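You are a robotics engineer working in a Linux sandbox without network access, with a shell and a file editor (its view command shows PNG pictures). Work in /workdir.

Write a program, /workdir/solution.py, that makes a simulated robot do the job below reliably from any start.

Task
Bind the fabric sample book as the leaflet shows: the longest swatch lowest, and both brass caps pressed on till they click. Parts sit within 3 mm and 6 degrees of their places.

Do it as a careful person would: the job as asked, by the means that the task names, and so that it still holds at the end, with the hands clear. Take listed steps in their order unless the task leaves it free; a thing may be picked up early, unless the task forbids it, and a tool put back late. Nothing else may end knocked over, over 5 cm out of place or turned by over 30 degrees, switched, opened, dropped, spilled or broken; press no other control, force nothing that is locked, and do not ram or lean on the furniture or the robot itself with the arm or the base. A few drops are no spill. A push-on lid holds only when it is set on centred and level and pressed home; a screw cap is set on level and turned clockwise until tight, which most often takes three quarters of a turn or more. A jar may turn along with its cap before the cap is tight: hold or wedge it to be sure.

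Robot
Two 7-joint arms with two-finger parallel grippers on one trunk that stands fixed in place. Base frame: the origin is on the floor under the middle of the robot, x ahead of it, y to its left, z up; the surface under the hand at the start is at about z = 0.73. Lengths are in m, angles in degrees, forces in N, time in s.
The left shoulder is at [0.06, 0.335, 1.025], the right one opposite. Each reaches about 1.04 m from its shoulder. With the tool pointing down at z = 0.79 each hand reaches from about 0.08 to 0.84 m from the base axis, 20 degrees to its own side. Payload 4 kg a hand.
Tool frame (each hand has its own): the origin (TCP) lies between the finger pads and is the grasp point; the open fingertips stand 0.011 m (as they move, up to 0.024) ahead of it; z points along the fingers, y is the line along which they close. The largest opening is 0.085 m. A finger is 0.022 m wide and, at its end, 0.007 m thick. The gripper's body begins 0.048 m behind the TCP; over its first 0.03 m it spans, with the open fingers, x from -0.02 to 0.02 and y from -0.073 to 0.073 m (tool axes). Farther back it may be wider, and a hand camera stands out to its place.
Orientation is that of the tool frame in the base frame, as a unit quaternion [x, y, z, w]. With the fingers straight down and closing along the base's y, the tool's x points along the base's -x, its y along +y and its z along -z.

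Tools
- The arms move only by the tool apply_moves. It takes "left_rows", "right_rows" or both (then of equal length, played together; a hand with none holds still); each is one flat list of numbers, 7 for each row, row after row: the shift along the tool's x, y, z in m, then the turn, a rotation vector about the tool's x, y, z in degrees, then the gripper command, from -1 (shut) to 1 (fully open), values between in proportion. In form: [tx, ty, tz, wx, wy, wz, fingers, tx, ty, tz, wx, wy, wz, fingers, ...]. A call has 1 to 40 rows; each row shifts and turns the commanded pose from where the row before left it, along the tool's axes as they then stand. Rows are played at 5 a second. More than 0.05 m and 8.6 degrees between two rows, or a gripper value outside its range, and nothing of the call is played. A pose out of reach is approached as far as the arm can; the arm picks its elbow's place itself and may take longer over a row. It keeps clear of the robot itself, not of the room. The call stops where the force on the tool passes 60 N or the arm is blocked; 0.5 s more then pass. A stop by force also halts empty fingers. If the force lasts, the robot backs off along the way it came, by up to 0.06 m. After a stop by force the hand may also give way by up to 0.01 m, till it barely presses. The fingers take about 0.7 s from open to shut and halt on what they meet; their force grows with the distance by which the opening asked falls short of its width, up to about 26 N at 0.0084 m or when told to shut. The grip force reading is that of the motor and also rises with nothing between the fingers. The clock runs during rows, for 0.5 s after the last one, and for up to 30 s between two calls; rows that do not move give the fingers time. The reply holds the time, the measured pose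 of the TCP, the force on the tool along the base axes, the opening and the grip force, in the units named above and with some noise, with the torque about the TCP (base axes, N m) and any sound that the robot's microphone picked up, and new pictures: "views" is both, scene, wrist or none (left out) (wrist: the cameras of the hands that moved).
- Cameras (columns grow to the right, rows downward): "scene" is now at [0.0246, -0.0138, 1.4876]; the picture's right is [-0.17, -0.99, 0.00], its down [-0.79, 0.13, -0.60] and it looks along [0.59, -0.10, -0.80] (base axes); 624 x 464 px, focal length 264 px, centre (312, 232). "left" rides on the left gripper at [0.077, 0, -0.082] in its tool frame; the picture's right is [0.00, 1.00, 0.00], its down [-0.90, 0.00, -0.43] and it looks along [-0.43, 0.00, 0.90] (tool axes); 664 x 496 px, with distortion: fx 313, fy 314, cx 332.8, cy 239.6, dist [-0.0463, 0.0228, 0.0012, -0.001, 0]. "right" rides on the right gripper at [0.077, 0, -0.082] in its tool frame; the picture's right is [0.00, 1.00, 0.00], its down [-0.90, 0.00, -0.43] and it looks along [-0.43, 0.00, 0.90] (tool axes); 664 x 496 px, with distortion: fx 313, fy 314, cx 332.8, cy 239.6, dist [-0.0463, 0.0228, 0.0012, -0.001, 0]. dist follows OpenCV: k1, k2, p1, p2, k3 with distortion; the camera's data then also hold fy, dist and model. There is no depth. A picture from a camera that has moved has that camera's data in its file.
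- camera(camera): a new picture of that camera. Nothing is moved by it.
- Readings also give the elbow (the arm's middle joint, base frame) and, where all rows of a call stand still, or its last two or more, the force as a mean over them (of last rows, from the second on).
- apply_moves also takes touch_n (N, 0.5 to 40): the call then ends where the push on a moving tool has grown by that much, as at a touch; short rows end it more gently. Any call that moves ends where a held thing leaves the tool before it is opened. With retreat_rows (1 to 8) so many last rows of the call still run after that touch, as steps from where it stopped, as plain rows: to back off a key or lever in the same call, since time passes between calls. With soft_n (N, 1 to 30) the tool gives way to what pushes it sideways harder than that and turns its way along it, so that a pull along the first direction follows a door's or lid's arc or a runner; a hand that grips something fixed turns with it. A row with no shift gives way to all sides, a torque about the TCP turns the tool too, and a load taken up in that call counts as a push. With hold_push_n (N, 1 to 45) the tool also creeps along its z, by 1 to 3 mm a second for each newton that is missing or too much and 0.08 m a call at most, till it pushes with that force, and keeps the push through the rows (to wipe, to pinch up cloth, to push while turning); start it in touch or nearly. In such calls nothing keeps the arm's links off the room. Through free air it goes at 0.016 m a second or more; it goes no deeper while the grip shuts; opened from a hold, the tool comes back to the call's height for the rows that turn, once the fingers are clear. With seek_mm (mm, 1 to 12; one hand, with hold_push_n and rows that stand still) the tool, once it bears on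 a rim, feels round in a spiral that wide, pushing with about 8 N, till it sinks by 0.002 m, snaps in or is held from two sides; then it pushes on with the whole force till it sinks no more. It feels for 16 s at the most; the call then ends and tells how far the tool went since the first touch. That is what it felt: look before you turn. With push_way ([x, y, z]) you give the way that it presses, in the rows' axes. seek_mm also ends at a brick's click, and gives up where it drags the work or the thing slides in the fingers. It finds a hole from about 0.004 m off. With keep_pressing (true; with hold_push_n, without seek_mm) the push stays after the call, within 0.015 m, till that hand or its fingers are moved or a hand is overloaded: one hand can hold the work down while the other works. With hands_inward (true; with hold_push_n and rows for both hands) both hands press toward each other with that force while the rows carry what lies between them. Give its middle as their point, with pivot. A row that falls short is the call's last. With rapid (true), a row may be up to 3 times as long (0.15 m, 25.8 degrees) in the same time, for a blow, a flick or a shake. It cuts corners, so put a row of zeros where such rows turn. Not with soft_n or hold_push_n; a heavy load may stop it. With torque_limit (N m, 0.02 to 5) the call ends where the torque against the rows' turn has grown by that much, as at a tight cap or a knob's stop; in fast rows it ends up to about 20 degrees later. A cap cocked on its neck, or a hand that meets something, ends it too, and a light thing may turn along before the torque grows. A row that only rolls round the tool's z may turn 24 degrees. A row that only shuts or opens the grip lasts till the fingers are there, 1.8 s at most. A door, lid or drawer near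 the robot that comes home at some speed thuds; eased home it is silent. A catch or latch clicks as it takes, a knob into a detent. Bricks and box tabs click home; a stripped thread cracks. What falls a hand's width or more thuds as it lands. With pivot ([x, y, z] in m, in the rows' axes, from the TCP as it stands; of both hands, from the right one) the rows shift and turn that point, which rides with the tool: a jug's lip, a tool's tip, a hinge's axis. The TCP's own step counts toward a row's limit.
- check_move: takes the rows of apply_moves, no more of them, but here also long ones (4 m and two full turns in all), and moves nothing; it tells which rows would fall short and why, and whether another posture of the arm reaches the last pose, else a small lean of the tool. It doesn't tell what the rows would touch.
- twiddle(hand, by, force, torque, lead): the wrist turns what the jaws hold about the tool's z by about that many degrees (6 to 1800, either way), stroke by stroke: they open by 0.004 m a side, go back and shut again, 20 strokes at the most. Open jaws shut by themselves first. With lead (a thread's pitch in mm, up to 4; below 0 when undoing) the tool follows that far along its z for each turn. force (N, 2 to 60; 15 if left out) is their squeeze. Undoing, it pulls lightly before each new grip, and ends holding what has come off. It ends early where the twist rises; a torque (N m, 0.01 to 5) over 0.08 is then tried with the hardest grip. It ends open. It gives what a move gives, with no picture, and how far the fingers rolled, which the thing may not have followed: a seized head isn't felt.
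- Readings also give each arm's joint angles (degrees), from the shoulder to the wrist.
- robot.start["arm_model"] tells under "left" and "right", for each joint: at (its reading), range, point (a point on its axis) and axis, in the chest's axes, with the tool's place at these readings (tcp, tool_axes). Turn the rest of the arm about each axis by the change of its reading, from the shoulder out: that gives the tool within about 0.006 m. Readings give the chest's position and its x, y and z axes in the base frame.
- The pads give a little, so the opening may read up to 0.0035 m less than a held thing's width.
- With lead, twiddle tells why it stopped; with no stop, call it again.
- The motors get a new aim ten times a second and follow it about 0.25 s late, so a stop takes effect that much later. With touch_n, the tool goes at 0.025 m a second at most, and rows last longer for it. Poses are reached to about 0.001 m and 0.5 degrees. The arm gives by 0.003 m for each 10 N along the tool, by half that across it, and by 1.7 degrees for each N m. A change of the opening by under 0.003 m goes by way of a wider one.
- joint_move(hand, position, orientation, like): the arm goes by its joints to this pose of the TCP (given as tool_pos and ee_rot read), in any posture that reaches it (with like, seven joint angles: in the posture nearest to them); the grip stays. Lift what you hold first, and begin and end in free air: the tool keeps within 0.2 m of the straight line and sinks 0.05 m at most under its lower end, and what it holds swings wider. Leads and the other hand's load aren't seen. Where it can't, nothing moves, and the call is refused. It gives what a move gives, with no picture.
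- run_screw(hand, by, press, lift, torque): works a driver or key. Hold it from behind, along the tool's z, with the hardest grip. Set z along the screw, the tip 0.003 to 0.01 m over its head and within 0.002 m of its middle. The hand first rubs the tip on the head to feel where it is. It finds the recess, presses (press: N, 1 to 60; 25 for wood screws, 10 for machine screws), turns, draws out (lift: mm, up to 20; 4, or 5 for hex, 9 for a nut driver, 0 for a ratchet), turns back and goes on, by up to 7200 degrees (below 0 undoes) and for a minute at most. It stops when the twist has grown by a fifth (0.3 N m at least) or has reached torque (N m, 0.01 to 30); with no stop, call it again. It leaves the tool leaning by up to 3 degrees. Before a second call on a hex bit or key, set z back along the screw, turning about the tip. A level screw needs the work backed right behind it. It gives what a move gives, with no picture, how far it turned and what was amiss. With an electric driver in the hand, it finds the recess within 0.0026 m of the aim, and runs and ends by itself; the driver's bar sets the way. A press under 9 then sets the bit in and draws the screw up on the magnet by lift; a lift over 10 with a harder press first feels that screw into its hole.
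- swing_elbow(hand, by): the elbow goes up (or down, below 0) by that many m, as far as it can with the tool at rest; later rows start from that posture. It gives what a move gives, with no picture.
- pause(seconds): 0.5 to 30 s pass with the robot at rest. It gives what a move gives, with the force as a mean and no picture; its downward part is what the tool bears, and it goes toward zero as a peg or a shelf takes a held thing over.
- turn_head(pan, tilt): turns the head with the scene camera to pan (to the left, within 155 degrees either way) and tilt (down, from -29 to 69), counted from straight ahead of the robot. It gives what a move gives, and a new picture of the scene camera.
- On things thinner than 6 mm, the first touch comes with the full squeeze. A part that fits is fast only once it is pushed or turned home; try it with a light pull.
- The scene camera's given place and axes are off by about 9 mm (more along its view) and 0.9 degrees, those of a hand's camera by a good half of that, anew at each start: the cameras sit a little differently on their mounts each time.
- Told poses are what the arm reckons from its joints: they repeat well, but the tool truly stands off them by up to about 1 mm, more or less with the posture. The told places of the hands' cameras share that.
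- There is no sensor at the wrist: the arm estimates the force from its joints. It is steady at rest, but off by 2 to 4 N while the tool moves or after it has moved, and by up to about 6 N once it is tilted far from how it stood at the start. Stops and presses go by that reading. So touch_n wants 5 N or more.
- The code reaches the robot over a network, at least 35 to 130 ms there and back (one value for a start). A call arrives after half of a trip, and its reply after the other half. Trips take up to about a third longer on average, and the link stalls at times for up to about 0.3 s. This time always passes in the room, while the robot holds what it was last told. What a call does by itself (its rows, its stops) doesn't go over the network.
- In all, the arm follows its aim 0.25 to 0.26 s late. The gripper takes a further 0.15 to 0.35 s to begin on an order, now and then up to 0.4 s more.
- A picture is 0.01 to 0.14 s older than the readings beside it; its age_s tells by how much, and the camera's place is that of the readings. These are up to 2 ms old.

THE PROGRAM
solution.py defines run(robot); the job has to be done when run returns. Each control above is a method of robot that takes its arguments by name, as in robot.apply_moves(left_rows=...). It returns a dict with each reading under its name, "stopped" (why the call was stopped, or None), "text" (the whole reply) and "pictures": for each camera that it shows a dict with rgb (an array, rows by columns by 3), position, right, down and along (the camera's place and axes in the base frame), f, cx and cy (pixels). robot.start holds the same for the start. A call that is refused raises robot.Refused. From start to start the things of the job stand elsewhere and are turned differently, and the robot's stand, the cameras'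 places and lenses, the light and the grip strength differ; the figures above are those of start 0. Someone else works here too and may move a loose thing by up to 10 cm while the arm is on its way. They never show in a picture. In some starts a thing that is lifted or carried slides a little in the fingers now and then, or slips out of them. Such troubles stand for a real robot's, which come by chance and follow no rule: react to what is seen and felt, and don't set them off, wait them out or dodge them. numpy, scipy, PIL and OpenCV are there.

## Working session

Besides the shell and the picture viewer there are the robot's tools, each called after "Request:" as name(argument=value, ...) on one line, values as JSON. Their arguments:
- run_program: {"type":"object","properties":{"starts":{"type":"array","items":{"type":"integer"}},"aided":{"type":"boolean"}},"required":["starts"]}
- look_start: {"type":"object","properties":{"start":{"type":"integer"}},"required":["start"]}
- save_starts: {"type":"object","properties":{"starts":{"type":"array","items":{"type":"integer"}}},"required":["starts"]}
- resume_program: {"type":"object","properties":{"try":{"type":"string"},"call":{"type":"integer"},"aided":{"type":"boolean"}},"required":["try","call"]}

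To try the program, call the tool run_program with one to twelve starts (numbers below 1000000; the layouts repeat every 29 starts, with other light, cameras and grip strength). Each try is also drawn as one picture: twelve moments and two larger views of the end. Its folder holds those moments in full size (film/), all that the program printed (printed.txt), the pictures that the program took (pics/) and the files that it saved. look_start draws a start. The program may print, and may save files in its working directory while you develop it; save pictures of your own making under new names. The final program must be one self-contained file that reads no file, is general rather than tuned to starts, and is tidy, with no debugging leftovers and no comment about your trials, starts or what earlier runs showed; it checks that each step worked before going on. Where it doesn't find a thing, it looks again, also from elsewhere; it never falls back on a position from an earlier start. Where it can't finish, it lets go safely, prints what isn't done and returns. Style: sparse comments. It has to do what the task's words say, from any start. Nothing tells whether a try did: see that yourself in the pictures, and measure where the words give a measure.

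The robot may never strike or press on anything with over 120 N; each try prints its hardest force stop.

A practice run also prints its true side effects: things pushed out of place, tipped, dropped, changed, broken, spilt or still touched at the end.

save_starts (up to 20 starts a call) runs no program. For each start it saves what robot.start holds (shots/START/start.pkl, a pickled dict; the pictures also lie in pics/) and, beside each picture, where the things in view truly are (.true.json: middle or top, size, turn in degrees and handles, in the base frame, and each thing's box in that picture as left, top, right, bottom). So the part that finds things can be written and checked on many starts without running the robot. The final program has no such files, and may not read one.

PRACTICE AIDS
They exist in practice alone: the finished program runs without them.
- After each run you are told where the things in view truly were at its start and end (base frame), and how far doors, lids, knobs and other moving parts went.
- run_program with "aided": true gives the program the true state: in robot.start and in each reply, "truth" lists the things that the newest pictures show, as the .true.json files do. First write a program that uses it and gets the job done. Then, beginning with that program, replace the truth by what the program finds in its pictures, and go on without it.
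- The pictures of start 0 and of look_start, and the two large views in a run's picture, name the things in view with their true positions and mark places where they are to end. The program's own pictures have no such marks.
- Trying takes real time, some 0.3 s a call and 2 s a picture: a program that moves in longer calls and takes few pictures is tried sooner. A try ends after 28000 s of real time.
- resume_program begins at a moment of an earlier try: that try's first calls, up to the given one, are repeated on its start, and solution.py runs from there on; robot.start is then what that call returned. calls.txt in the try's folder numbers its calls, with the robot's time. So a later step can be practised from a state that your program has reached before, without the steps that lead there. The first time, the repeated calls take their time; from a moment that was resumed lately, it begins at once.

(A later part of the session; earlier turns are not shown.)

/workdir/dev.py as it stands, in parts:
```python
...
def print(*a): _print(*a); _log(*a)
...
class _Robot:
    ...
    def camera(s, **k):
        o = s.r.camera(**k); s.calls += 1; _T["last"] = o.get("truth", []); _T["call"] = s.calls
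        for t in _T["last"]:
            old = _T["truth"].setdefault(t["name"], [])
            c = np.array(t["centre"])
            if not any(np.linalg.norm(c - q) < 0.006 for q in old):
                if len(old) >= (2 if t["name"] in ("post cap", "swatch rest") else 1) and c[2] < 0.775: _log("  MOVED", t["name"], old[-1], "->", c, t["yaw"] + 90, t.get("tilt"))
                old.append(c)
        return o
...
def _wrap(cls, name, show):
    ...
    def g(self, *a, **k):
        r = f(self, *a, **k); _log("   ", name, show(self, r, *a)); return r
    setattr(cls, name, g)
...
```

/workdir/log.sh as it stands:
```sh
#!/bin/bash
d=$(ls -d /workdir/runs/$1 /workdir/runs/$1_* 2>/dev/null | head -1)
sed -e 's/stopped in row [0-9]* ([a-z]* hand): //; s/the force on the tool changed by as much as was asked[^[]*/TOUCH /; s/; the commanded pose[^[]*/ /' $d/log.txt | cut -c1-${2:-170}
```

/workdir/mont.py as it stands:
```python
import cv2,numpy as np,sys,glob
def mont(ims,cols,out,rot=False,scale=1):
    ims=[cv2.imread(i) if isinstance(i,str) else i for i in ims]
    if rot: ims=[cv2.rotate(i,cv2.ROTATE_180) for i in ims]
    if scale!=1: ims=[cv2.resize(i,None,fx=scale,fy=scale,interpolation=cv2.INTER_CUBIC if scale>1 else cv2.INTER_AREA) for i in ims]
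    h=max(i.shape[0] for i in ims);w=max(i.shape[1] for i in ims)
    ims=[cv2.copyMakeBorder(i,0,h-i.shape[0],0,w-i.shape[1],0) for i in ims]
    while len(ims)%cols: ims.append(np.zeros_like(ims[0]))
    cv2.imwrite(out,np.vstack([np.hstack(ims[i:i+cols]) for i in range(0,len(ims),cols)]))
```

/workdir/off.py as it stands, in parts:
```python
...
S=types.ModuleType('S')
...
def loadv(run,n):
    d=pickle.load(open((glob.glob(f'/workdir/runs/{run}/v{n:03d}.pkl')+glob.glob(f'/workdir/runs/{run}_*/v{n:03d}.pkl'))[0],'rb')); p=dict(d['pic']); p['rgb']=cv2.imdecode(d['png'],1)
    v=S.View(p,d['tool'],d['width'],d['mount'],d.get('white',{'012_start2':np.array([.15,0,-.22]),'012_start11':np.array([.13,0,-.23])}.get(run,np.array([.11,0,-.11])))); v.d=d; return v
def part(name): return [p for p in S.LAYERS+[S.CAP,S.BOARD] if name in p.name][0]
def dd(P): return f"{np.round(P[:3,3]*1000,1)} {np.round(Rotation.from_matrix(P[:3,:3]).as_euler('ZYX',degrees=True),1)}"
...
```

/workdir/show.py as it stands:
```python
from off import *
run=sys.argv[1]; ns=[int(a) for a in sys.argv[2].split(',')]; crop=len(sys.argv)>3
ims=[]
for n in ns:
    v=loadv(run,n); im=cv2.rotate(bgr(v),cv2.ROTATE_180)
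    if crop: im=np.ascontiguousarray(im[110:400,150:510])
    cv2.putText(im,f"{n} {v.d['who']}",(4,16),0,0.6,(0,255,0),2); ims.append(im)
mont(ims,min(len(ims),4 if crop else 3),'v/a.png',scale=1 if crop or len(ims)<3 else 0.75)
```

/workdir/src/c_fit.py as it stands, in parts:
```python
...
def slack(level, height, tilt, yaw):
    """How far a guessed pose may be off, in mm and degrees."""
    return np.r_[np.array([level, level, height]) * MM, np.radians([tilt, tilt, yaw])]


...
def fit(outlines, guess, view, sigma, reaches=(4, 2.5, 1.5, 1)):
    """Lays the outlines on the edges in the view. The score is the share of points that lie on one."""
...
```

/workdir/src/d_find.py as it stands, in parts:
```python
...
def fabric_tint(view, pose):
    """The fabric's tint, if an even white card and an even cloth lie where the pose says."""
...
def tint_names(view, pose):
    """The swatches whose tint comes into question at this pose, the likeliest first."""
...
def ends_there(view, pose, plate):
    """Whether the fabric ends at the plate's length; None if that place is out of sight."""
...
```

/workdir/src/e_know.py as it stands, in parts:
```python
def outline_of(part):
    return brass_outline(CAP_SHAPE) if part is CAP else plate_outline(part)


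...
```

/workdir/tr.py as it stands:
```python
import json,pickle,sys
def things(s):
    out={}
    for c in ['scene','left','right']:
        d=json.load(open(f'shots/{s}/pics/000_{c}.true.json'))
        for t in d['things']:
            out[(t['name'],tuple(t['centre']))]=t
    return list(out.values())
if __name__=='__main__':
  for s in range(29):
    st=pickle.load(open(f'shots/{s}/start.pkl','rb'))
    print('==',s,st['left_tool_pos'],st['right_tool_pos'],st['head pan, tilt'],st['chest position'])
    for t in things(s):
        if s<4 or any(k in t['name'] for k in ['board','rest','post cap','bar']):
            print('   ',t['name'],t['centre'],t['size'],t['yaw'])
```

Request:
run_program(starts=[2,5,6,7,8,9,13,14,17,19,20,24], aided=true)

```text
start 2: the program ran to its end; ended at 336 s after 225 calls; force stops 0; side effects: none; picture: runs/013_start2/film.png
truly, at the start (base frame, m): sample book back board middle [0.67, -0.061, 0.76], turned -90.0 degrees; blue twill swatch middle [0.664, -0.173, 0.744], turned -79.0 degrees; yellow tweed swatch middle [0.653, 0.114, 0.744], turned -90.0 degrees; green velvet swatch middle [0.538, -0.274, 0.744], turned -79.0 degrees; pink linen swatch middle [0.497, 0.037, 0.744], turned -90.0 degrees; grey wool swatch middle [0.488, 0.113, 0.744], turned -90.0 degrees; red canvas swatch middle [0.675, -0.248, 0.744], turned -79.0 degrees; teal corduroy swatch middle [0.504, -0.203, 0.744], turned -79.0 degrees; sample book clamp bar middle [0.614, 0.038, 0.746], turned -90.0 degrees; brass post cap middle [0.596, 0.167, 0.736], turned 0.0 degrees; brass post cap middle [0.497, -0.058, 0.736], turned 171.0 degrees; ribbed card rest middle [0.584, 0.076, 0.736], turned -90.0 degrees; ribbed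 card rest middle [0.61, -0.222, 0.736], turned -79.0 degrees; black screw foot middle [0.665, -0.485, 0.841], turned -90.0 degrees; brass leg ferrule middle [0.665, -0.485, 0.826], turned -90.0 degrees; white leg bead middle [0.665, -0.485, 0.815], turned -90.0 degrees
truly, at the end (base frame, m): sample book back board middle [0.672, -0.06, 0.76], turned -89.0 degrees; blue twill swatch middle [0.675, -0.061, 0.744], turned -89.0 degrees; yellow tweed swatch middle [0.684, -0.059, 0.749], turned -90.0 degrees; green velvet swatch middle [0.692, -0.059, 0.753], turned -90.0 degrees; pink linen swatch middle [0.701, -0.059, 0.758], turned -90.0 degrees; grey wool swatch middle [0.709, -0.059, 0.762], turned -90.0 degrees; red canvas swatch middle [0.718, -0.059, 0.767], turned -90.0 degrees; teal corduroy swatch middle [0.726, -0.058, 0.771], turned -90.0 degrees; sample book clamp bar middle [0.742, -0.059, 0.777], turned -90.0 degrees; brass post cap middle [0.743, -0.074, 0.789], turned 1.0 degrees; brass post cap middle [0.742, -0.044, 0.789], turned 173.0 degrees; ribbed card rest middle [0.584, 0.076, 0.736], turned -90.0 degrees; sample book leaflet middle [0.892, -0.048, 0.863], turned -90.0 degrees; ribbed card rest middle [0.61, -0.222, 0.736], turned -79.0 degrees; new beech bobbin middle [0.725, -0.355, 0.742], turned -90.0 degrees
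The book is bound.
calls 225 pictures 54 cpu 50 clock 336.3

start 5: the program ran to its end; ended at 334 s after 221 calls; force stops 0; side effects: none; picture: runs/013_start5/film.png
truly, at the start (base frame, m): sample book back board middle [0.649, -0.046, 0.76], turned -85.0 degrees; blue twill swatch middle [0.687, -0.181, 0.744], turned -91.0 degrees; yellow tweed swatch middle [0.693, 0.136, 0.744], turned -89.0 degrees; green velvet swatch middle [0.544, -0.255, 0.744], turned -91.0 degrees; pink linen swatch middle [0.537, 0.058, 0.744], turned -89.0 degrees; grey wool swatch middle [0.528, 0.134, 0.744], turned -89.0 degrees; red canvas swatch middle [0.684, -0.257, 0.744], turned -91.0 degrees; teal corduroy swatch middle [0.525, -0.179, 0.744], turned -91.0 degrees; sample book clamp bar middle [0.654, 0.059, 0.746], turned -89.0 degrees; brass post cap middle [0.522, -0.083, 0.736], turned -164.0 degrees; brass post cap middle [0.521, -0.012, 0.736], turned -102.0 degrees; ribbed card rest middle [0.623, 0.097, 0.736], turned -89.0 degrees; ribbed card rest middle [0.624, -0.219, 0.736], turned -91.0 degrees; black screw foot middle [0.665, -0.485, 0.841], turned -90.0 degrees; brass leg ferrule middle [0.665, -0.485, 0.826], turned -90.0 degrees; new beech bobbin middle [0.725, -0.355, 0.742], turned -90.0 degrees
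truly, at the end (base frame, m): sample book back board middle [0.654, -0.046, 0.76], turned -85.0 degrees; blue twill swatch middle [0.657, -0.045, 0.744], turned -85.0 degrees; yellow tweed swatch middle [0.666, -0.045, 0.749], turned -85.0 degrees; green velvet swatch middle [0.674, -0.044, 0.753], turned -85.0 degrees; pink linen swatch middle [0.682, -0.044, 0.758], turned -85.0 degrees; grey wool swatch middle [0.691, -0.043, 0.762], turned -85.0 degrees; red canvas swatch middle [0.699, -0.042, 0.767], turned -85.0 degrees; teal corduroy swatch middle [0.708, -0.041, 0.771], turned -85.0 degrees; sample book clamp bar middle [0.724, -0.04, 0.777], turned -85.0 degrees; brass post cap middle [0.725, -0.055, 0.789], turned -159.0 degrees; brass post cap middle [0.723, -0.025, 0.789], turned -99.0 degrees; ribbed card rest middle [0.623, 0.097, 0.736], turned -89.0 degrees; ribbed card rest middle [0.624, -0.219, 0.736], turned -91.0 degrees; sample book leaflet middle [0.891, -0.048, 0.863], turned -89.0 degrees; new beech bobbin middle [0.725, -0.355, 0.742], turned -90.0 degrees
The book is bound.
calls 221 pictures 52 cpu 52 clock 333.8

start 6: the program ran to its end; ended at 348 s after 237 calls; force stops 0; side effects: none; picture: runs/013_start6/film.png
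truly, at the start (base frame, m): sample book back board middle [0.642, 0.052, 0.76], turned -90.0 degrees; blue twill swatch middle [0.682, -0.036, 0.744], turned -90.0 degrees; yellow tweed swatch middle [0.681, 0.216, 0.744], turned -90.0 degrees; green velvet swatch middle [0.54, -0.112, 0.744], turned -90.0 degrees; pink linen swatch middle [0.524, 0.141, 0.744], turned -90.0 degrees; grey wool swatch middle [0.516, 0.217, 0.744], turned -90.0 degrees; red canvas swatch middle [0.68, -0.112, 0.744], turned -90.0 degrees; teal corduroy swatch middle [0.52, -0.036, 0.744], turned -90.0 degrees; sample book clamp bar middle [0.641, 0.14, 0.746], turned -90.0 degrees; brass post cap middle [0.692, -0.189, 0.736], turned 127.0 degrees; brass post cap middle [0.434, 0.088, 0.736], turned -57.0 degrees; ribbed card rest middle [0.611, 0.178, 0.736], turned -90.0 degrees; ribbed card rest middle [0.62, -0.074, 0.736], turned -90.0 degrees; black screw foot middle [0.665, -0.385, 0.841], turned -90.0 degrees; brass leg ferrule middle [0.665, -0.385, 0.826], turned -90.0 degrees; white leg bead middle [0.665, -0.385, 0.815], turned -90.0 degrees
truly, at the end (base frame, m): sample book back board middle [0.644, 0.051, 0.76], turned -89.0 degrees; blue twill swatch middle [0.647, 0.051, 0.744], turned -89.0 degrees; yellow tweed swatch middle [0.656, 0.052, 0.749], turned -89.0 degrees; green velvet swatch middle [0.664, 0.052, 0.753], turned -89.0 degrees; pink linen swatch middle [0.672, 0.052, 0.758], turned -89.0 degrees; grey wool swatch middle [0.681, 0.052, 0.762], turned -89.0 degrees; red canvas swatch middle [0.69, 0.052, 0.767], turned -89.0 degrees; teal corduroy swatch middle [0.698, 0.052, 0.771], turned -89.0 degrees; sample book clamp bar middle [0.714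, 0.053, 0.777], turned -88.0 degrees; brass post cap middle [0.714, 0.067, 0.789], turned 129.0 degrees; brass post cap middle [0.714, 0.037, 0.789], turned -44.0 degrees; black screw foot middle [0.665, -0.385, 0.841], turned -90.0 degrees; ribbed card rest middle [0.611, 0.178, 0.736], turned -90.0 degrees; white leg bead middle [0.665, -0.385, 0.815], turned -90.0 degrees; ribbed card rest middle [0.62, -0.074, 0.736], turned -90.0 degrees; grey leg baluster middle [0.665, -0.385, 0.796], turned -90.0 degrees
Trying again to put the yellow swatch on the posts: the yellow swatch slipped out of the fingers.
Trying again to press a cap on till it clicks: the fingers did not get the post cap.
The book is bound.
calls 237 pictures 59 cpu 49 clock 347.6

start 7: the program ran to its end; ended at 316 s after 218 calls; force stops 0; side effects: none; picture: runs/013_start7/film.png
truly, at the start (base frame, m): sample book back board middle [0.721, 0.105, 0.76], turned -86.0 degrees; blue twill swatch middle [0.72, -0.013, 0.744], turned -96.0 degrees; yellow tweed swatch middle [0.74, 0.266, 0.744], turned -90.0 degrees; green velvet swatch middle [0.571, -0.073, 0.744], turned -96.0 degrees; pink linen swatch middle [0.583, 0.19, 0.744], turned -90.0 degrees; grey wool swatch middle [0.575, 0.266, 0.744], turned -90.0 degrees; red canvas swatch middle [0.71, -0.089, 0.744], turned -96.0 degrees; teal corduroy swatch middle [0.559, 0.005, 0.744], turned -96.0 degrees; sample book clamp bar middle [0.7, 0.19, 0.746], turned -90.0 degrees; brass post cap middle [0.485, 0.245, 0.736], turned -60.0 degrees; brass post cap middle [0.581, 0.061, 0.736], turned -1.0 degrees; ribbed card rest middle [0.67, 0.228, 0.736], turned -90.0 degrees; ribbed card rest middle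 [0.654, -0.044, 0.736], turned -96.0 degrees; black screw foot middle [0.715, -0.335, 0.841], turned -90.0 degrees; white leg bead middle [0.715, -0.335, 0.815], turned -90.0 degrees; grey leg baluster middle [0.715, -0.335, 0.796], turned -90.0 degrees
truly, at the end (base frame, m): sample book back board middle [0.724, 0.109, 0.76], turned -87.0 degrees; blue twill swatch middle [0.727, 0.111, 0.744], turned -88.0 degrees; yellow tweed swatch middle [0.735, 0.111, 0.749], turned -88.0 degrees; green velvet swatch middle [0.744, 0.111, 0.753], turned -88.0 degrees; pink linen swatch middle [0.752, 0.112, 0.758], turned -88.0 degrees; grey wool swatch middle [0.761, 0.112, 0.762], turned -88.0 degrees; red canvas swatch middle [0.769, 0.112, 0.767], turned -87.0 degrees; teal corduroy swatch middle [0.778, 0.112, 0.771], turned -87.0 degrees; sample book clamp bar middle [0.794, 0.113, 0.777], turned -87.0 degrees; brass post cap middle [0.795, 0.098, 0.789], turned -101.0 degrees; brass post cap middle [0.793, 0.128, 0.789], turned 3.0 degrees; ribbed card rest middle [0.67, 0.228, 0.736], turned -90.0 degrees; sample book leaflet middle [0.942, 0.102, 0.863], turned -90.0 degrees; ribbed card rest middle [0.654, -0.044, 0.736], turned -96.0 degrees; black screw foot middle [0.715, -0.335, 0.841], turned -90.0 degrees; white leg bead middle [0.715, -0.335, 0.815], turned -90.0 degrees
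The book is bound.
calls 218 pictures 52 cpu 45 clock 315.6

start 8: the program ran to its end; ended at 898 s after 436 calls; force stops 0; side effects: none; picture: runs/013_start8/film.png
truly, at the start (base frame, m): sample book back board middle [0.633, -0.106, 0.76], turned -91.0 degrees; blue twill swatch middle [0.632, -0.186, 0.744], turned -90.0 degrees; yellow tweed swatch middle [0.609, 0.082, 0.744], turned -87.0 degrees; green velvet swatch middle [0.49, -0.262, 0.744], turned -90.0 degrees; pink linen swatch middle [0.456, -0.001, 0.744], turned -87.0 degrees; grey wool swatch middle [0.444, 0.074, 0.744], turned -87.0 degrees; red canvas swatch middle [0.63, -0.262, 0.744], turned -90.0 degrees; teal corduroy swatch middle [0.47, -0.186, 0.744], turned -90.0 degrees; sample book clamp bar middle [0.573, 0.004, 0.746], turned -87.0 degrees; brass post cap middle [0.674, -0.337, 0.736], turned -100.0 degrees; brass post cap middle [0.476, -0.324, 0.736], turned -65.0 degrees; ribbed card rest middle [0.541, 0.041, 0.736], turned -87.0 degrees; ribbed card rest middle [0.57, -0.224, 0.736], turned -90.0 degrees; black screw foot middle [0.615, -0.535, 0.841], turned -90.0 degrees; brass leg ferrule middle [0.615, -0.535, 0.826], turned -90.0 degrees; white leg bead middle [0.615, -0.535, 0.815], turned -90.0 degrees
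truly, at the end (base frame, m): sample book back board middle [0.646, -0.103, 0.76], turned -95.0 degrees; blue twill swatch middle [0.65, -0.103, 0.744], turned -95.0 degrees; yellow tweed swatch middle [0.65, -0.11, 0.771], turned -90.0 degrees; green velvet swatch middle [0.49, -0.262, 0.744], turned -90.0 degrees; pink linen swatch middle [0.456, -0.001, 0.744], turned -87.0 degrees; grey wool swatch middle [0.444, 0.074, 0.744], turned -87.0 degrees; red canvas swatch middle [0.63, -0.262, 0.744], turned -90.0 degrees; teal corduroy swatch middle [0.47, -0.186, 0.744], turned -90.0 degrees; sample book clamp bar middle [0.573, 0.004, 0.746], turned -87.0 degrees; brass post cap middle [0.674, -0.337, 0.736], turned -100.0 degrees; brass post cap middle [0.476, -0.324, 0.736], turned -65.0 degrees; black screw foot middle [0.615, -0.535, 0.841], turned -90.0 degrees; brass leg ferrule middle [0.615, -0.535, 0.826], turned -90.0 degrees; ribbed card rest middle [0.57, -0.224, 0.736], turned -90.0 degrees; white leg bead middle [0.615, -0.535, 0.815], turned -90.0 degrees; sample book leaflet middle [0.842, -0.098, 0.863], turned -90.0 degrees
Trying again to put the yellow swatch on the posts: the yellow swatch slipped out of the fingers.
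Trying again to put the yellow swatch on the posts: the back board was not found.
Trying again to put the yellow swatch on the posts: the back board was not found.
Trying again to put the yellow swatch on the posts: the back board was not found.
Trying again to put the yellow swatch on the posts: the back board was not found.
Trying again to put the yellow swatch on the posts: the back board was not found.
Trying again to put the yellow swatch on the posts: the back board was not found.
Trying again to put the yellow swatch on the posts: the back board was not found.
Not finished: could not put the yellow swatch on the posts.
calls 436 pictures 177 cpu 221 clock 898.3

start 9: the program ran to its end; ended at 296 s after 165 calls; force stops 0; side effects: none; picture: runs/013_start9/film.png
truly, at the start (base frame, m): sample book back board middle [0.671, -0.082, 0.76], turned -85.0 degrees; blue twill swatch middle [0.656, -0.176, 0.744], turned -85.0 degrees; yellow tweed swatch middle [0.69, 0.116, 0.744], turned -90.0 degrees; green velvet swatch middle [0.522, -0.264, 0.744], turned -85.0 degrees; pink linen swatch middle [0.533, 0.04, 0.744], turned -90.0 degrees; grey wool swatch middle [0.525, 0.116, 0.744], turned -90.0 degrees; red canvas swatch middle [0.661, -0.252, 0.744], turned -85.0 degrees; teal corduroy swatch middle [0.495, -0.19, 0.744], turned -85.0 degrees; sample book clamp bar middle [0.65, 0.04, 0.746], turned -90.0 degrees; brass post cap middle [0.549, 0.169, 0.736], turned 36.0 degrees; brass post cap middle [0.535, -0.106, 0.736], turned 160.0 degrees; ribbed card rest middle [0.598, -0.219, 0.736], turned -85.0 degrees; ribbed card rest middle [0.62, 0.078, 0.736], turned -90.0 degrees; black screw foot middle [0.665,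 -0.485, 0.841], turned -90.0 degrees; brass leg ferrule middle [0.665, -0.485, 0.826], turned -90.0 degrees; white leg bead middle [0.665, -0.485, 0.815], turned -90.0 degrees
truly, at the end (base frame, m): sample book back board middle [0.672, -0.082, 0.76], turned -85.0 degrees; blue twill swatch middle [0.675, -0.081, 0.744], turned -86.0 degrees; yellow tweed swatch middle [0.691, 0.118, 0.744], turned -90.0 degrees; green velvet swatch middle [0.522, -0.264, 0.744], turned -85.0 degrees; grey wool swatch middle [0.525, 0.116, 0.744], turned -90.0 degrees; red canvas swatch middle [0.661, -0.252, 0.744], turned -85.0 degrees; teal corduroy swatch middle [0.495, -0.19, 0.744], turned -85.0 degrees; sample book clamp bar middle [0.65, 0.04, 0.746], turned -90.0 degrees; brass post cap middle [0.535, -0.106, 0.736], turned 160.0 degrees; black screw foot middle [0.665, -0.485, 0.841], turned -90.0 degrees; white leg bead middle [0.665, -0.485, 0.815], turned -90.0 degrees; ribbed card rest middle [0.598, -0.219, 0.736], turned -85.0 degrees; sample book leaflet middle [0.885, -0.048, 0.863], turned -90.0 degrees; ribbed card rest middle [0.62, 0.078, 0.736], turned -90.0 degrees; grey leg baluster middle [0.665, -0.485, 0.796], turned -90.0 degrees; dark leg collar middle [0.665, -0.485, 0.778], turned -90.0 degrees
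Trying again to put the yellow swatch on the posts: the yellow swatch was not seen in the fingers.
Trying again to put the yellow swatch on the posts: the yellow swatch was not seen in the fingers.
Trying again to put the yellow swatch on the posts: the yellow swatch was not seen in the fingers.
Trying again to put the yellow swatch on the posts: the yellow swatch was not seen in the fingers.
Trying again to put the yellow swatch on the posts: the yellow swatch was not seen in the fingers.
Trying again to put the yellow swatch on the posts: the yellow swatch was not seen in the fingers.
Trying again to put the yellow swatch on the posts: the yellow swatch was not seen in the fingers.
Trying again to put the yellow swatch on the posts: the yellow swatch was not seen in the fingers.
Not finished: could not put the yellow swatch on the posts.
calls 165 pictures 35 cpu 53 clock 295.8

start 13: the program ran to its end; ended at 324 s after 220 calls; force stops 0; side effects: none; picture: runs/013_start13/film.png
truly, at the start (base frame, m): sample book back board middle [0.647, 0.091, 0.76], turned -90.0 degrees; blue twill swatch middle [0.682, 0.014, 0.744], turned -90.0 degrees; yellow tweed swatch middle [0.685, 0.265, 0.744], turned -91.0 degrees; green velvet swatch middle [0.54, -0.062, 0.744], turned -90.0 degrees; pink linen swatch middle [0.526, 0.192, 0.744], turned -91.0 degrees; grey wool swatch middle [0.52, 0.268, 0.744], turned -91.0 degrees; red canvas swatch middle [0.68, -0.062, 0.744], turned -90.0 degrees; teal corduroy swatch middle [0.52, 0.014, 0.744], turned -90.0 degrees; sample book clamp bar middle [0.643, 0.19, 0.746], turned -91.0 degrees; brass post cap middle [0.474, 0.116, 0.736], turned -1.0 degrees; brass post cap middle [0.523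, 0.082, 0.736], turned 25.0 degrees; ribbed card rest middle [0.62, -0.024, 0.736], turned -90.0 degrees; black screw foot middle [0.665, -0.335, 0.841], turned -90.0 degrees; brass leg ferrule middle [0.665, -0.335, 0.826], turned -90.0 degrees; white leg bead middle [0.665, -0.335, 0.815], turned -90.0 degrees; grey leg baluster middle [0.665, -0.335, 0.796], turned -90.0 degrees
truly, at the end (base frame, m): sample book back board middle [0.649, 0.091, 0.76], turned -91.0 degrees; blue twill swatch middle [0.652, 0.091, 0.744], turned -91.0 degrees; yellow tweed swatch middle [0.66, 0.091, 0.749], turned -91.0 degrees; green velvet swatch middle [0.669, 0.091, 0.753], turned -91.0 degrees; pink linen swatch middle [0.677, 0.091, 0.758], turned -91.0 degrees; grey wool swatch middle [0.686, 0.091, 0.762], turned -91.0 degrees; red canvas swatch middle [0.694, 0.091, 0.767], turned -91.0 degrees; teal corduroy swatch middle [0.703, 0.09, 0.771], turned -91.0 degrees; sample book clamp bar middle [0.719, 0.091, 0.777], turned -91.0 degrees; brass post cap middle [0.719, 0.075, 0.789], turned -1.0 degrees; brass post cap middle [0.719, 0.105, 0.789], turned 25.0 degrees; black screw foot middle [0.665, -0.335, 0.841], turned -90.0 degrees; ribbed card rest middle [0.62, -0.024, 0.736], turned -90.0 degrees; ribbed card rest middle [0.614, 0.228, 0.736], turned -91.0 degrees; white leg bead middle [0.665, -0.335, 0.815], turned -90.0 degrees; grey leg baluster middle [0.665, -0.335, 0.796], turned -90.0 degrees
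The book is bound.
calls 220 pictures 51 cpu 49 clock 324.2

start 14: the program ran to its end; ended at 281 s after 155 calls; force stops 0; side effects: none; picture: runs/013_start14/film.png
truly, at the start (base frame, m): sample book back board middle [0.73, -0.018, 0.76], turned -77.0 degrees; blue twill swatch middle [0.7, -0.123, 0.744], turned -90.0 degrees; yellow tweed swatch middle [0.74, 0.166, 0.744], turned -90.0 degrees; green velvet swatch middle [0.558, -0.199, 0.744], turned -90.0 degrees; pink linen swatch middle [0.583, 0.09, 0.744], turned -90.0 degrees; grey wool swatch middle [0.575, 0.166, 0.744], turned -90.0 degrees; red canvas swatch middle [0.698, -0.199, 0.744], turned -90.0 degrees; teal corduroy swatch middle [0.538, -0.123, 0.744], turned -90.0 degrees; sample book clamp bar middle [0.7, 0.09, 0.746], turned -90.0 degrees; brass post cap middle [0.53, 0.031, 0.736], turned 176.0 degrees; brass post cap middle [0.493, 0.003, 0.736], turned 138.0 degrees; ribbed card rest middle [0.67, 0.128, 0.736], turned -90.0 degrees; ribbed card rest middle [0.638, -0.161, 0.736], turned -90.0 degrees; black screw foot middle [0.715, -0.435, 0.841], turned -90.0 degrees; brass leg ferrule middle [0.715, -0.435, 0.826], turned -90.0 degrees; white leg bead middle [0.715, -0.435, 0.815], turned -90.0 degrees
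truly, at the end (base frame, m): sample book back board middle [0.73, -0.018, 0.76], turned -77.0 degrees; blue twill swatch middle [0.733, -0.017, 0.744], turned -77.0 degrees; yellow tweed swatch middle [0.738, 0.173, 0.744], turned -86.0 degrees; green velvet swatch middle [0.558, -0.199, 0.744], turned -90.0 degrees; pink linen swatch middle [0.583, 0.09, 0.744], turned -90.0 degrees; grey wool swatch middle [0.575, 0.166, 0.744], turned -90.0 degrees; red canvas swatch middle [0.698, -0.199, 0.744], turned -90.0 degrees; teal corduroy swatch middle [0.538, -0.123, 0.744], turned -90.0 degrees; sample book clamp bar middle [0.7, 0.09, 0.746], turned -90.0 degrees; ribbed card rest middle [0.67, 0.128, 0.736], turned -90.0 degrees; sample book leaflet middle [0.942, 0.002, 0.863], turned -90.0 degrees; ribbed card rest middle [0.638, -0.161, 0.736], turned -90.0 degrees; black screw foot middle [0.715, -0.435, 0.841], turned -90.0 degrees; white leg bead middle [0.715, -0.435, 0.815], turned -90.0 degrees; grey leg baluster middle [0.715, -0.435, 0.796], turned -90.0 degrees; dark leg collar middle [0.715, -0.435, 0.778], turned -90.0 degrees
Trying again to put the yellow swatch on the posts: the yellow swatch was not seen in the fingers.
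Trying again to put the yellow swatch on the posts: the yellow swatch was not seen in the fingers.
Trying again to put the yellow swatch on the posts: the yellow swatch was not seen in the fingers.
Trying again to put the yellow swatch on the posts: the yellow swatch was not seen in the fingers.
Trying again to put the yellow swatch on the posts: the yellow swatch was not seen in the fingers.
Trying again to put the yellow swatch on the posts: the yellow swatch was not seen in the fingers.
Trying again to put the yellow swatch on the posts: the yellow swatch was not seen in the fingers.
Trying again to put the yellow swatch on the posts: the yellow swatch was not seen in the fingers.
Not finished: could not put the yellow swatch on the posts.
calls 155 pictures 31 cpu 48 clock 280.6

start 17: the program ran to its end; ended at 391 s after 270 calls; force stops 0; side effects: none; picture: runs/013_start17/film.png
truly, at the start (base frame, m): sample book back board middle [0.642, -0.014, 0.76], turned -100.0 degrees; blue twill swatch middle [0.668, -0.107, 0.744], turned -90.0 degrees; yellow tweed swatch middle [0.691, 0.164, 0.744], turned -88.0 degrees; green velvet swatch middle [0.526, -0.182, 0.744], turned -90.0 degrees; pink linen swatch middle [0.537, 0.082, 0.744], turned -88.0 degrees; grey wool swatch middle [0.526, 0.157, 0.744], turned -88.0 degrees; red canvas swatch middle [0.666, -0.183, 0.744], turned -90.0 degrees; teal corduroy swatch middle [0.506, -0.106, 0.744], turned -90.0 degrees; sample book clamp bar middle [0.654, 0.087, 0.746], turned -88.0 degrees; brass post cap middle [0.479, 0.027, 0.736], turned -176.0 degrees; brass post cap middle [0.521, 0.01, 0.736], turned -26.0 degrees; ribbed card rest middle [0.606, -0.145, 0.736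], turned -90.0 degrees; ribbed card rest middle [0.622, 0.123, 0.736], turned -88.0 degrees; black screw foot middle [0.665, -0.435, 0.841], turned -90.0 degrees; brass leg ferrule middle [0.665, -0.435, 0.826], turned -90.0 degrees; white leg bead middle [0.665, -0.435, 0.815], turned -90.0 degrees
truly, at the end (base frame, m): sample book back board middle [0.646, -0.013, 0.76], turned -98.0 degrees; blue twill swatch middle [0.649, -0.013, 0.744], turned -99.0 degrees; yellow tweed swatch middle [0.657, -0.014, 0.749], turned -99.0 degrees; green velvet swatch middle [0.666, -0.015, 0.753], turned -99.0 degrees; pink linen swatch middle [0.674, -0.017, 0.758], turned -99.0 degrees; grey wool swatch middle [0.682, -0.018, 0.762], turned -99.0 degrees; red canvas swatch middle [0.691, -0.019, 0.767], turned -99.0 degrees; teal corduroy swatch middle [0.699, -0.021, 0.771], turned -99.0 degrees; sample book clamp bar middle [0.715, -0.023, 0.777], turned -98.0 degrees; brass post cap middle [0.713, -0.038, 0.789], turned 176.0 degrees; brass post cap middle [0.717, -0.008, 0.789], turned -34.0 degrees; black screw foot middle [0.665, -0.435, 0.841], turned -90.0 degrees; ribbed card rest middle [0.606, -0.145, 0.736], turned -90.0 degrees; white leg bead middle [0.665, -0.435, 0.815], turned -90.0 degrees; ribbed card rest middle [0.622, 0.123, 0.736], turned -88.0 degrees; grey leg baluster middle [0.665, -0.435, 0.796], turned -90.0 degrees
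Trying again to put the grey swatch on the posts: it does not lie on the stack.
The book is bound.
calls 270 pictures 58 cpu 51 clock 390.5

start 19: the program ran to its end; ended at 1016 s after 538 calls; force stops 0; side effects: none; picture: runs/013_start19/film.png
truly, at the start (base frame, m): sample book back board middle [0.741, 0.054, 0.76], turned -91.0 degrees; blue twill swatch middle [0.732, -0.036, 0.744], turned -90.0 degrees; yellow tweed swatch middle [0.741, 0.233, 0.744], turned -90.0 degrees; green velvet swatch middle [0.59, -0.112, 0.744], turned -90.0 degrees; pink linen swatch middle [0.584, 0.157, 0.744], turned -90.0 degrees; grey wool swatch middle [0.576, 0.233, 0.744], turned -90.0 degrees; red canvas swatch middle [0.73, -0.112, 0.744], turned -90.0 degrees; teal corduroy swatch middle [0.57, -0.036, 0.744], turned -90.0 degrees; sample book clamp bar middle [0.701, 0.157, 0.746], turned -90.0 degrees; brass post cap middle [0.618, -0.198, 0.736], turned -105.0 degrees; brass post cap middle [0.56, -0.184, 0.736], turned -126.0 degrees; ribbed card rest middle [0.67, -0.074, 0.736], turned -90.0 degrees; black screw foot middle [0.715, -0.385, 0.841], turned -90.0 degrees; white leg bead middle [0.715, -0.385, 0.815], turned -90.0 degrees; grey leg baluster middle [0.715, -0.385, 0.796], turned -90.0 degrees; dark leg collar middle [0.715, -0.385, 0.778], turned -90.0 degrees
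truly, at the end (base frame, m): sample book back board middle [0.742, 0.053, 0.76], turned -90.0 degrees; blue twill swatch middle [0.745, 0.052, 0.744], turned -90.0 degrees; yellow tweed swatch middle [0.741, 0.233, 0.744], turned -90.0 degrees; green velvet swatch middle [0.59, -0.112, 0.744], turned -90.0 degrees; pink linen swatch middle [0.584, 0.157, 0.744], turned -90.0 degrees; grey wool swatch middle [0.576, 0.233, 0.744], turned -90.0 degrees; red canvas swatch middle [0.73, -0.112, 0.744], turned -90.0 degrees; teal corduroy swatch middle [0.57, -0.036, 0.744], turned -90.0 degrees; sample book clamp bar middle [0.701, 0.157, 0.746], turned -90.0 degrees; brass post cap middle [0.618, -0.198, 0.736], turned -105.0 degrees; brass post cap middle [0.56, -0.184, 0.736], turned -126.0 degrees; sample book leaflet middle [0.942, 0.052, 0.863], turned -90.0 degrees; ribbed card rest middle [0.67, -0.074, 0.736], turned -90.0 degrees; ribbed card rest middle [0.671, 0.195, 0.736], turned -90.0 degrees; black screw foot middle [0.715, -0.385, 0.841], turned -90.0 degrees; white leg bead middle [0.715, -0.385, 0.815], turned -90.0 degrees
Trying again to put the blue swatch on the posts: it does not lie on the stack.
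Trying again to put the blue swatch on the posts: the blue swatch was not found.
Trying again to put the blue swatch on the posts: the blue swatch was not found.
Trying again to put the blue swatch on the posts: the blue swatch was not found.
Trying again to put the blue swatch on the posts: the blue swatch was not found.
Trying again to put the blue swatch on the posts: the blue swatch was not found.
Trying again to put the blue swatch on the posts: the blue swatch was not found.
Trying again to put the blue swatch on the posts: the blue swatch was not found.
Not finished: could not put the blue swatch on the posts.
calls 538 pictures 176 cpu 247 clock 1016.2

start 20: the program ran to its end; ended at 334 s after 223 calls; force stops 0; side effects: none; picture: runs/013_start20/film.png
truly, at the start (base frame, m): sample book back board middle [0.635, 0.001, 0.76], turned -90.0 degrees; blue twill swatch middle [0.67, -0.088, 0.744], turned -90.0 degrees; yellow tweed swatch middle [0.69, 0.166, 0.744], turned -90.0 degrees; green velvet swatch middle [0.529, -0.165, 0.744], turned -90.0 degrees; pink linen swatch middle [0.533, 0.09, 0.744], turned -90.0 degrees; grey wool swatch middle [0.525, 0.166, 0.744], turned -90.0 degrees; red canvas swatch middle [0.669, -0.164, 0.744], turned -90.0 degrees; teal corduroy swatch middle [0.508, -0.089, 0.744], turned -90.0 degrees; sample book clamp bar middle [0.65, 0.09, 0.746], turned -90.0 degrees; brass post cap middle [0.762, -0.239, 0.736], turned 127.0 degrees; brass post cap middle [0.636, 0.219, 0.736], turned -128.0 degrees; ribbed card rest middle [0.608, -0.126, 0.736], turned -90.0 degrees; black screw foot middle [0.665, -0.435, 0.841], turned -90.0 degrees; brass leg ferrule middle [0.665, -0.435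, 0.826], turned -90.0 degrees; ribbed card rest middle [0.62, 0.128, 0.736], turned -90.0 degrees; white leg bead middle [0.665, -0.435, 0.815], turned -90.0 degrees
truly, at the end (base frame, m): sample book back board middle [0.636, 0.0, 0.76], turned -90.0 degrees; blue twill swatch middle [0.639, -0.001, 0.744], turned -89.0 degrees; yellow tweed swatch middle [0.647, -0.001, 0.749], turned -89.0 degrees; green velvet swatch middle [0.656, -0.001, 0.753], turned -89.0 degrees; pink linen swatch middle [0.665, -0.001, 0.758], turned -89.0 degrees; grey wool swatch middle [0.673, -0.001, 0.762], turned -89.0 degrees; red canvas swatch middle [0.682, -0.001, 0.767], turned -89.0 degrees; teal corduroy swatch middle [0.69, -0.001, 0.771], turned -89.0 degrees; sample book clamp bar middle [0.706, 0.0, 0.777], turned -89.0 degrees; brass post cap middle [0.706, 0.015, 0.789], turned 128.0 degrees; brass post cap middle [0.706, -0.015, 0.789], turned -128.0 degrees; black screw foot middle [0.665, -0.435, 0.841], turned -90.0 degrees; white leg bead middle [0.665, -0.435, 0.815], turned -90.0 degrees; ribbed card rest middle [0.608, -0.126, 0.736], turned -90.0 degrees; ribbed card rest middle [0.62, 0.128, 0.736], turned -90.0 degrees; grey leg baluster middle [0.665, -0.435, 0.796], turned -90.0 degrees
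The book is bound.
calls 223 pictures 51 cpu 51 clock 334.5

start 24: the program ran to its end; ended at 344 s after 233 calls; force stops 0; side effects: none; picture: runs/013_start24/film.png
truly, at the start (base frame, m): sample book back board middle [0.579, -0.056, 0.76], turned -92.0 degrees; blue twill swatch middle [0.633, -0.17, 0.744], turned -95.0 degrees; yellow tweed swatch middle [0.624, 0.117, 0.744], turned -90.0 degrees; green velvet swatch middle [0.484, -0.233, 0.744], turned -95.0 degrees; pink linen swatch middle [0.468, 0.041, 0.744], turned -90.0 degrees; grey wool swatch middle [0.459, 0.117, 0.744], turned -90.0 degrees; red canvas swatch middle [0.624, -0.245, 0.744], turned -95.0 degrees; teal corduroy swatch middle [0.471, -0.155, 0.744], turned -95.0 degrees; sample book clamp bar middle [0.585, 0.041, 0.746], turned -90.0 degrees; brass post cap middle [0.444, -0.072, 0.736], turned 117.0 degrees; brass post cap middle [0.398, -0.027, 0.736], turned 18.0 degrees; ribbed card rest middle [0.554, 0.079, 0.736], turned -90.0 degrees; ribbed card rest middle [0.568, -0.202, 0.736], turned -95.0 degrees; black screw foot middle [0.615, -0.485, 0.841], turned -90.0 degrees; brass leg ferrule middle [0.615, -0.485, 0.826], turned -90.0 degrees; white leg bead middle [0.615, -0.485, 0.815], turned -90.0 degrees
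truly, at the end (base frame, m): sample book back board middle [0.631, -0.07, 0.76], turned -91.0 degrees; blue twill swatch middle [0.634, -0.072, 0.744], turned -89.0 degrees; yellow tweed swatch middle [0.643, -0.071, 0.749], turned -89.0 degrees; green velvet swatch middle [0.651, -0.071, 0.753], turned -89.0 degrees; pink linen swatch middle [0.66, -0.071, 0.758], turned -89.0 degrees; grey wool swatch middle [0.668, -0.071, 0.762], turned -89.0 degrees; red canvas swatch middle [0.677, -0.071, 0.767], turned -89.0 degrees; teal corduroy swatch middle [0.686, -0.071, 0.771], turned -90.0 degrees; sample book clamp bar middle [0.701, -0.071, 0.777], turned -90.0 degrees; brass post cap middle [0.702, -0.056, 0.789], turned 113.0 degrees; brass post cap middle [0.701, -0.086, 0.789], turned 17.0 degrees; ribbed card rest middle [0.568, -0.202, 0.736], turned -95.0 degrees; sample book leaflet middle [0.839, -0.047, 0.863], turned -89.0 degrees; ribbed card rest middle [0.554, 0.079, 0.736], turned -90.0 degrees; new beech bobbin middle [0.675, -0.355, 0.742], turned -90.0 degrees; black screw foot middle [0.615, -0.485, 0.841], turned -90.0 degrees
The book is bound.
calls 233 pictures 55 cpu 59 clock 343.5
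```

```bash
cd /workdir; for s in 6 17 24 8; do echo == $s; ./log.sh 013_start$s 200 | grep -E -B7 -A4 -m2 "Trying again|MOVED|JOINT|missed" ; done; python - <<'E'
from off import *
for run,n in (('013_start9',15),('013_start14',15),('013_start19',14)):
  for n in range(13,19):
    v=loadv(run,n)
    if v.d['load']:
        p=part(v.d['load']); P=v.tool@v.d['held']; f=S.fit([S.outline_of(p)],P,v,S.slack(3,3,5,2))
        print(run,n,v.d['who'],p.name,round(f.score,2),S.fabric_tint(v,f.pose),[q.name for q in S.tint_names(v,f.pose)],S.ends_there(v,f.pose,p))
E
```

```text
== 6
  MOVED brass post cap [ 0.692 -0.189  0.736] -> [0.434 0.088 0.736] 33.0 0
 v1 [4] left survey t=15.0
  MOVED ribbed card rest [0.611 0.178 0.736] -> [ 0.62  -0.074  0.736] 0.0 0
 v2 [6] left survey t=17.5
 v3 [8] left survey t=19.6
 v4 [10] left survey t=21.9
 v5 [12] left survey t=24.4
== 17
  MOVED brass post cap [0.479 0.027 0.736] -> [0.521 0.01  0.736] 64.0 0
 v1 [4] left survey t=14.6
  MOVED ribbed card rest [0.622 0.123 0.736] -> [ 0.606 -0.145  0.736] 0.0 0
 v2 [6] left survey t=17.2
 v3 [8] left survey t=19.3
 v4 [10] left survey t=21.6
 v5 [12] left survey t=24.2
== 24
  MOVED brass post cap [ 0.444 -0.072  0.736] -> [ 0.398 -0.027  0.736] 108.0 0
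 v1 [4] left survey t=14.9
 v2 [6] left survey t=17.4
 v3 [8] left survey t=19.4
  MOVED ribbed card rest [0.554 0.079 0.736] -> [ 0.568 -0.202  0.736] -5.0 0
 v4 [10] left survey t=21.7
 v5 [12] left survey t=24.1
 v6 [14] left survey t=28.6
 v7 [16] left survey t=32.4
== 8
  MOVED brass post cap [ 0.674 -0.337  0.736] -> [ 0.476 -0.324  0.736] 25.0 0
 v1 [4] left survey t=15.2
 v2 [6] left survey t=17.9
 v3 [8] left survey t=20.1
  MOVED ribbed card rest [0.541 0.041 0.736] -> [ 0.57  -0.224  0.736] 0.0 0
 v4 [10] left survey t=22.3
 v5 [12] left survey t=24.9
 v6 [14] left survey t=29.4
 v7 [16] left survey t=33.4
013_start9 13 line_up blue swatch 0.95 [-1.2914104 -1.1049652 -0.7075565] ['blue swatch'] None
013_start9 14 enter blue swatch 0.9 [-1.1963475  -1.0192089  -0.63351774] ['blue swatch'] None
013_start14 13 enter blue swatch 0.93 [-1.2226715 -1.0301943 -0.650646 ] ['blue swatch'] None
013_start14 17 line_up yellow swatch 0.99 None [] None
013_start19 13 enter blue swatch 0.97 [-1.2817369 -1.0739565 -0.6664958] ['blue swatch'] None
```

```bash
cd /workdir && sed -i 's/(2 if t\["name"\] in ("post cap", "swatch rest") else 1) and c\[2\] < 0.775/(2 if "post cap" in t["name"] or "rest" in t["name"] else 1) and c[2] < 0.775 and "adopt" in _T/' dev.py && sed -i 's/r = f(self, \*a, \*\*k); _log/r = f(self, *a, **k); _T[name] = 1; _log/' dev.py; for s in 6 17 8; do echo == $s; ./log.sh 013_start$s 200 | grep -v MOVED| grep -E -B9 -A4 -m2 "Trying again|JOINT|missed" ; done;  ./log.sh 013_start24 | grep -B4 -A8 "MOVED.*board"; ./log.sh 013_start9 | grep -v MOVED| grep -m1 -B5 "Trying";  ./log.sh 013_start19 | grep -v MOVED| grep -m1 -B8 "Trying"
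```

```text
== 6
    see_load slid 0.1 tipped 2.7 at [711.6  52.9 787.6] [-0.4  1.6  2.4] truth [([0.646, 0.052, 0.791], 0.0, 1)]
    feel short -0.1 off [-0.5  0.1]
 v15 [49] right view_of_book t=113.8
    find_posts True () [710.2  52.8 741.3] [0.6 0.  0. ]
    misfit 0.9
 v16 [52] left approach t=120.6
    approach yellow swatch left [738.9 217.5 741.2] [-0.3  0.   0. ] ang [-0. 20.  0.] open 0.066 back 0.015 truth [([0.681, 0.216, 0.744], 0.0, 0)]
    feel short 0.3 off [0.3 0.5]
  [56] left stop=the held thing left the tool [] at [0.7223, 0.2177, 0.8237] F=[-0.6, -0.1, 0.7] w=0.0465
Trying again to put the yellow swatch on the posts: the yellow swatch slipped out of the fingers.
 v17 [58] left view_of_book t=128.8
    find_posts True () [711.1  54.4 741.2] [0.6 0.  0. ]
    misfit None
 v18 [60] left approach t=131.2
--
    feel short -0.5 off [ 0.2 -0.1]
 v51 [200] right enter t=299.0
    see_load slid 0.4 tipped 0.1 at [711.2  67.3 783.7] [ 1.7 -0.1 -0. ] truth [([0.713, 0.067, 0.791], 218.0, 0)]
  [201] right stop= ['heard: snap'] at [0.7092, 0.0671, 0.81] F=[-4.0, -5.3, 15.2] w=0.0147
 v52 [206] right view_of_book t=306.7
    find_posts True ({0},) [711.9  52.7 741.3] [1.5 0.  0. ]
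 v53 [209] left approach t=313.2
    approach post cap left [433.6  88.7 729.2] [-0.  0.  0.] ang [-0. 20.  0.] open 0.030 back 0.000 truth [([0.713, 0.067, 0.789], 218.0, 0), ([0.434, 0.088, 0.736], 33.0, 0)]
    feel short 0.2 off [ 0.3 -0.1]
Trying again to press a cap on till it clicks: the fingers did not get the post cap.
 v54 [216] left view_of_book t=322.4
    find_posts False ({0, 1},) [711.9  52.7 741.3] [1.5 0.  0. ]
    find_posts True ({0},) [712.6  54.1 741.2] [0.7 0.  0. ]
 v55 [218] left approach t=324.9
== 17
    find_posts True () [713.8 -25.6 742.4] [-8.2  0.   0. ]
    misfit 2.7
    feel short 0.3 off [ 0.1 -0.1]
  [125] left stop= [] at [0.6974, -0.0233, 0.791] F=[-0.3, 1.3, 7.4] w=0.0
 v31 [129] left view_of_book t=223.6
    find_posts True () [714.1 -25.  742.4] [-8.5  0.   0. ]
    misfit 2.6
    feel short 1.1 off [-0.1  0.3]
  [134] left stop= [] at [0.698, -0.0224, 0.7911] F=[-1.0, 1.6, 7.8] w=0.0
Trying again to put the grey swatch on the posts: it does not lie on the stack.
 v32 [138] left view_of_book t=234.4
    find_posts True () [713.9 -24.9 742.4] [-8.1  0.   0. ]
    misfit 2.9
    feel short 0.6 off [0.3 0.1]
== 8
    feel short 0.0 off [ 0.2 -0.1]
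 v16 [53] right view_of_book t=139.9
    find_posts True () [ 702.6 -107.8  741.4] [-0.7  0.   0. ]
    misfit 1.5
 v17 [56] left approach t=146.2
 v18 [58] left approach t=147.5
    approach yellow swatch left [667.6  81.8 738.7] [ 2.2  0.9 -0.4] ang [ 2. 19. -0.] open 0.066 back 0.015 truth [([0.609, 0.082, 0.744], 3.0, 0)]
    feel short 0.0 off [ 0.1 -1. ]
  [62] left stop=the held thing left the tool [] at [0.6513, 0.0805, 0.8128] F=[1.8, 0.3, -0.7] w=0.0464
Trying again to put the yellow swatch on the posts: the yellow swatch slipped out of the fingers.
 v19 [64] left view_of_book t=156.3
    find_posts True () [ 703.9 -109.6  730.1] [-1.4  0.   0. ]
    misfit None
 v20 [66] left search t=158.5
--
 v37 [117] left search t=246.3
 v38 [119] left search t=249.4
 v39 [121] left search t=254.1
 v40 [123] left search t=256.8
 v41 [126] right search t=265.1
 v42 [128] right search t=268.6
 v43 [130] right search t=272.2
 v44 [133] left search t=278.6
 v45 [135] left search t=281.7
Trying again to put the yellow swatch on the posts: the back board was not found.
 v46 [137] left view_of_book t=286.1
    find_posts False () [ 703.9 -110.7  730.1] [-0.6  0.   0. ]
 v47 [139] left search t=288.2
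 v48 [141] left search t=290.8
    adopt left [-0.8 -0.6 -5.6] [-0.37  0.28  0.02] table 0.7296 known [('yellow', 1), ('pink', 1), ('grey', 1), ('post', 2), ('red', 1), ('blue', 1), ('clamp', 1), ('tea
  [19] left stop=TOUCH [] at [0.5582, -0.0514, 0.7658] F=[-1.3, 0.2, 1.1] w=0.0
    feel short 6.5 off [0.8 0.3]
    adopt left [-0.6 -0.7 -5.4] [-0.37  0.24  0.03] table 0.7294 known [('yellow', 1), ('pink', 1), ('grey', 1), ('post', 2), ('red', 1), ('blue', 1), ('clamp', 1), ('tea
  MOVED sample book back board [ 0.579 -0.056  0.76 ] -> [ 0.632 -0.069  0.76 ] -1.0 0
 v8 [23] right survey t=74.6
 v9 [25] right survey t=77.0
 v10 [27] right survey t=79.2
 v11 [29] right survey t=81.3
 v12 [31] right survey t=83.7
    adopt right [-1.2  3.4  0.3] [-0.55  0.4  -0.42] table 0.7287 known [('yellow', 1), ('pink', 1), ('grey', 1), ('post', 2), ('red', 1), ('blue', 1), ('clamp', 1), ('te
  [34] right stop=TOUCH [] at [0.6116, -0.0681, 0.7657] F=[-0.9, -0.2, 1.8] w=0.0
    feel short 7.4 off [0.3 0.1]
 v17 [64] left approach t=143.8
 v18 [66] left approach t=145.0
    approach yellow swatch left [749.4 116.3 741.4] [0. 0. 0.] ang [ 0. 27.  0.] open 0.066 back 0.015 truth [([0.69, 0.116, 0.744], 0.0, 0)]
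    feel short -0.6 off [ 0.6 -0.7]
 v19 [72] left line_up t=152.9
Trying again to put the yellow swatch on the posts: the yellow swatch was not seen in the fingers.
    misfit 2.9
    feel short 0.7 off [-0.3 -0.3]
  [57] left stop= [] at [0.7908, 0.0529, 0.7731] F=[-3.4, 2.6, 8.2] w=0.0
 v15 [61] left view_of_book t=133.2
    find_posts True () [812.4  53.3 741.7] [-0.3  0.   0. ]
    misfit 3.5
    feel short 0.9 off [ 0.4 -0.2]
  [65] left stop= [] at [0.7917, 0.0532, 0.773] F=[-3.2, 1.0, 7.3] w=0.0
Trying again to put the blue swatch on the posts: it does not lie on the stack.
```

```bash
cd /workdir && python show.py 013_start8 18,19,20,21,22,46; sed -n 58,68p runs/013_start8/calls.txt | cut -c1-200; python - <<'E'
from off import *
for n in (18,19,20,21,22,23,46):
    v=loadv('013_start8',n); print(n,dd(v.tool),[(t['name'][:12],t['centre'],t['yaw']+90,t.get('tilt')) for t in v.d['truth'] if 'yellow' in t['name'] or 'board' in t['name']])
E
./log.sh 013_start8 | grep -A12 -m1 "v19 "
```

```text
58 147.6 s camera
59 148.9 s apply_moves
60 150.4 s apply_moves
61 152.2 s apply_moves
62 154.5 s apply_moves
63 156.3 s apply_moves
64 156.5 s camera
65 158.5 s apply_moves
66 158.6 s camera
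67 161.6 s apply_moves
68 161.7 s camera
18 [650.6  82.  808.9] [  2.5 -19.5 179.7] [('sample book ', [0.633, -0.106, 0.76], -1.0, 0), ('yellow tweed', [0.609, 0.082, 0.744], 3.0, 0)]
19 [ 658.1 -107.2  826.3] [ -0.3 -21.9 179.8] [('sample book ', [0.633, -0.106, 0.76], -1.0, 0), ('yellow tweed', [0.616, 0.078, 0.744], 0.0, 0)]
20 [ 624.8 -106.3  881.2] [  -0.6  -25.  -179.7] [('sample book ', [0.633, -0.106, 0.76], -1.0, 0), ('yellow tweed', [0.616, 0.078, 0.744], 0.0, 0)]
21 [657.   79.  809.6] [  0.7 -19.4 178.8] [('sample book ', [0.633, -0.106, 0.76], -1.0, 0), ('yellow tweed', [0.616, 0.078, 0.744], 0.0, 0)]
22 [ 654.3 -110.3  812.2] [ -0.5 -19.9 180. ] [('sample book ', [0.633, -0.106, 0.76], -1.0, 0), ('yellow tweed', [0.612, -0.11, 0.793], -1.0, 3)]
23 [ 690.1 -108.6  804.2] [ -0.1 -16.7 179.7] [('sample book ', [0.646, -0.103, 0.76], -5.0, 0), ('yellow tweed', [0.648, -0.108, 0.776], -1.0, 14)]
46 [ 660.6 -109.9  813.3] [  -0.5  -21.9 -179.9] [('sample book ', [0.646, -0.103, 0.76], -5.0, 0), ('yellow tweed', [0.65, -0.11, 0.771], 0.0, 19)]
 v19 [64] left view_of_book t=156.3
    find_posts True () [ 703.9 -109.6  730.1] [-1.4  0.   0. ]
    misfit None
 v20 [66] left search t=158.5
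 v21 [68] left approach t=161.6
    approach yellow swatch left [673.9  76.  737.9] [-0.2  2.5  0.4] ang [-0. 18.  0.] open 0.066 back 0.015 truth [([0.616, 0.078, 0.744], 0.0, 0)]
    feel short -0.5 off [0.1 0.2]
 v22 [74] left line_up t=169.2
    see_load slid 2.5 tipped 3.9 at [ 671.2 -113.1  790.1] [-1.  -3.6 -0.9] truth [([0.612, -0.11, 0.793], -1.0, 3)]
    find_posts True () [ 703.9 -110.7  730.1] [-0.6  0.   0. ]
  [79] left stop=TOUCH [] at [0.6901, -0.1086, 0.8042] F=[1.4, -1.7, -0.8] w=0.05
    feel short 10.0 off [ 1.7 -0.6]
  MOVED sample book back board [ 0.633 -0.106  0.76 ] -> [ 0.646 -0.103  0.76 ] -5.0 0
```

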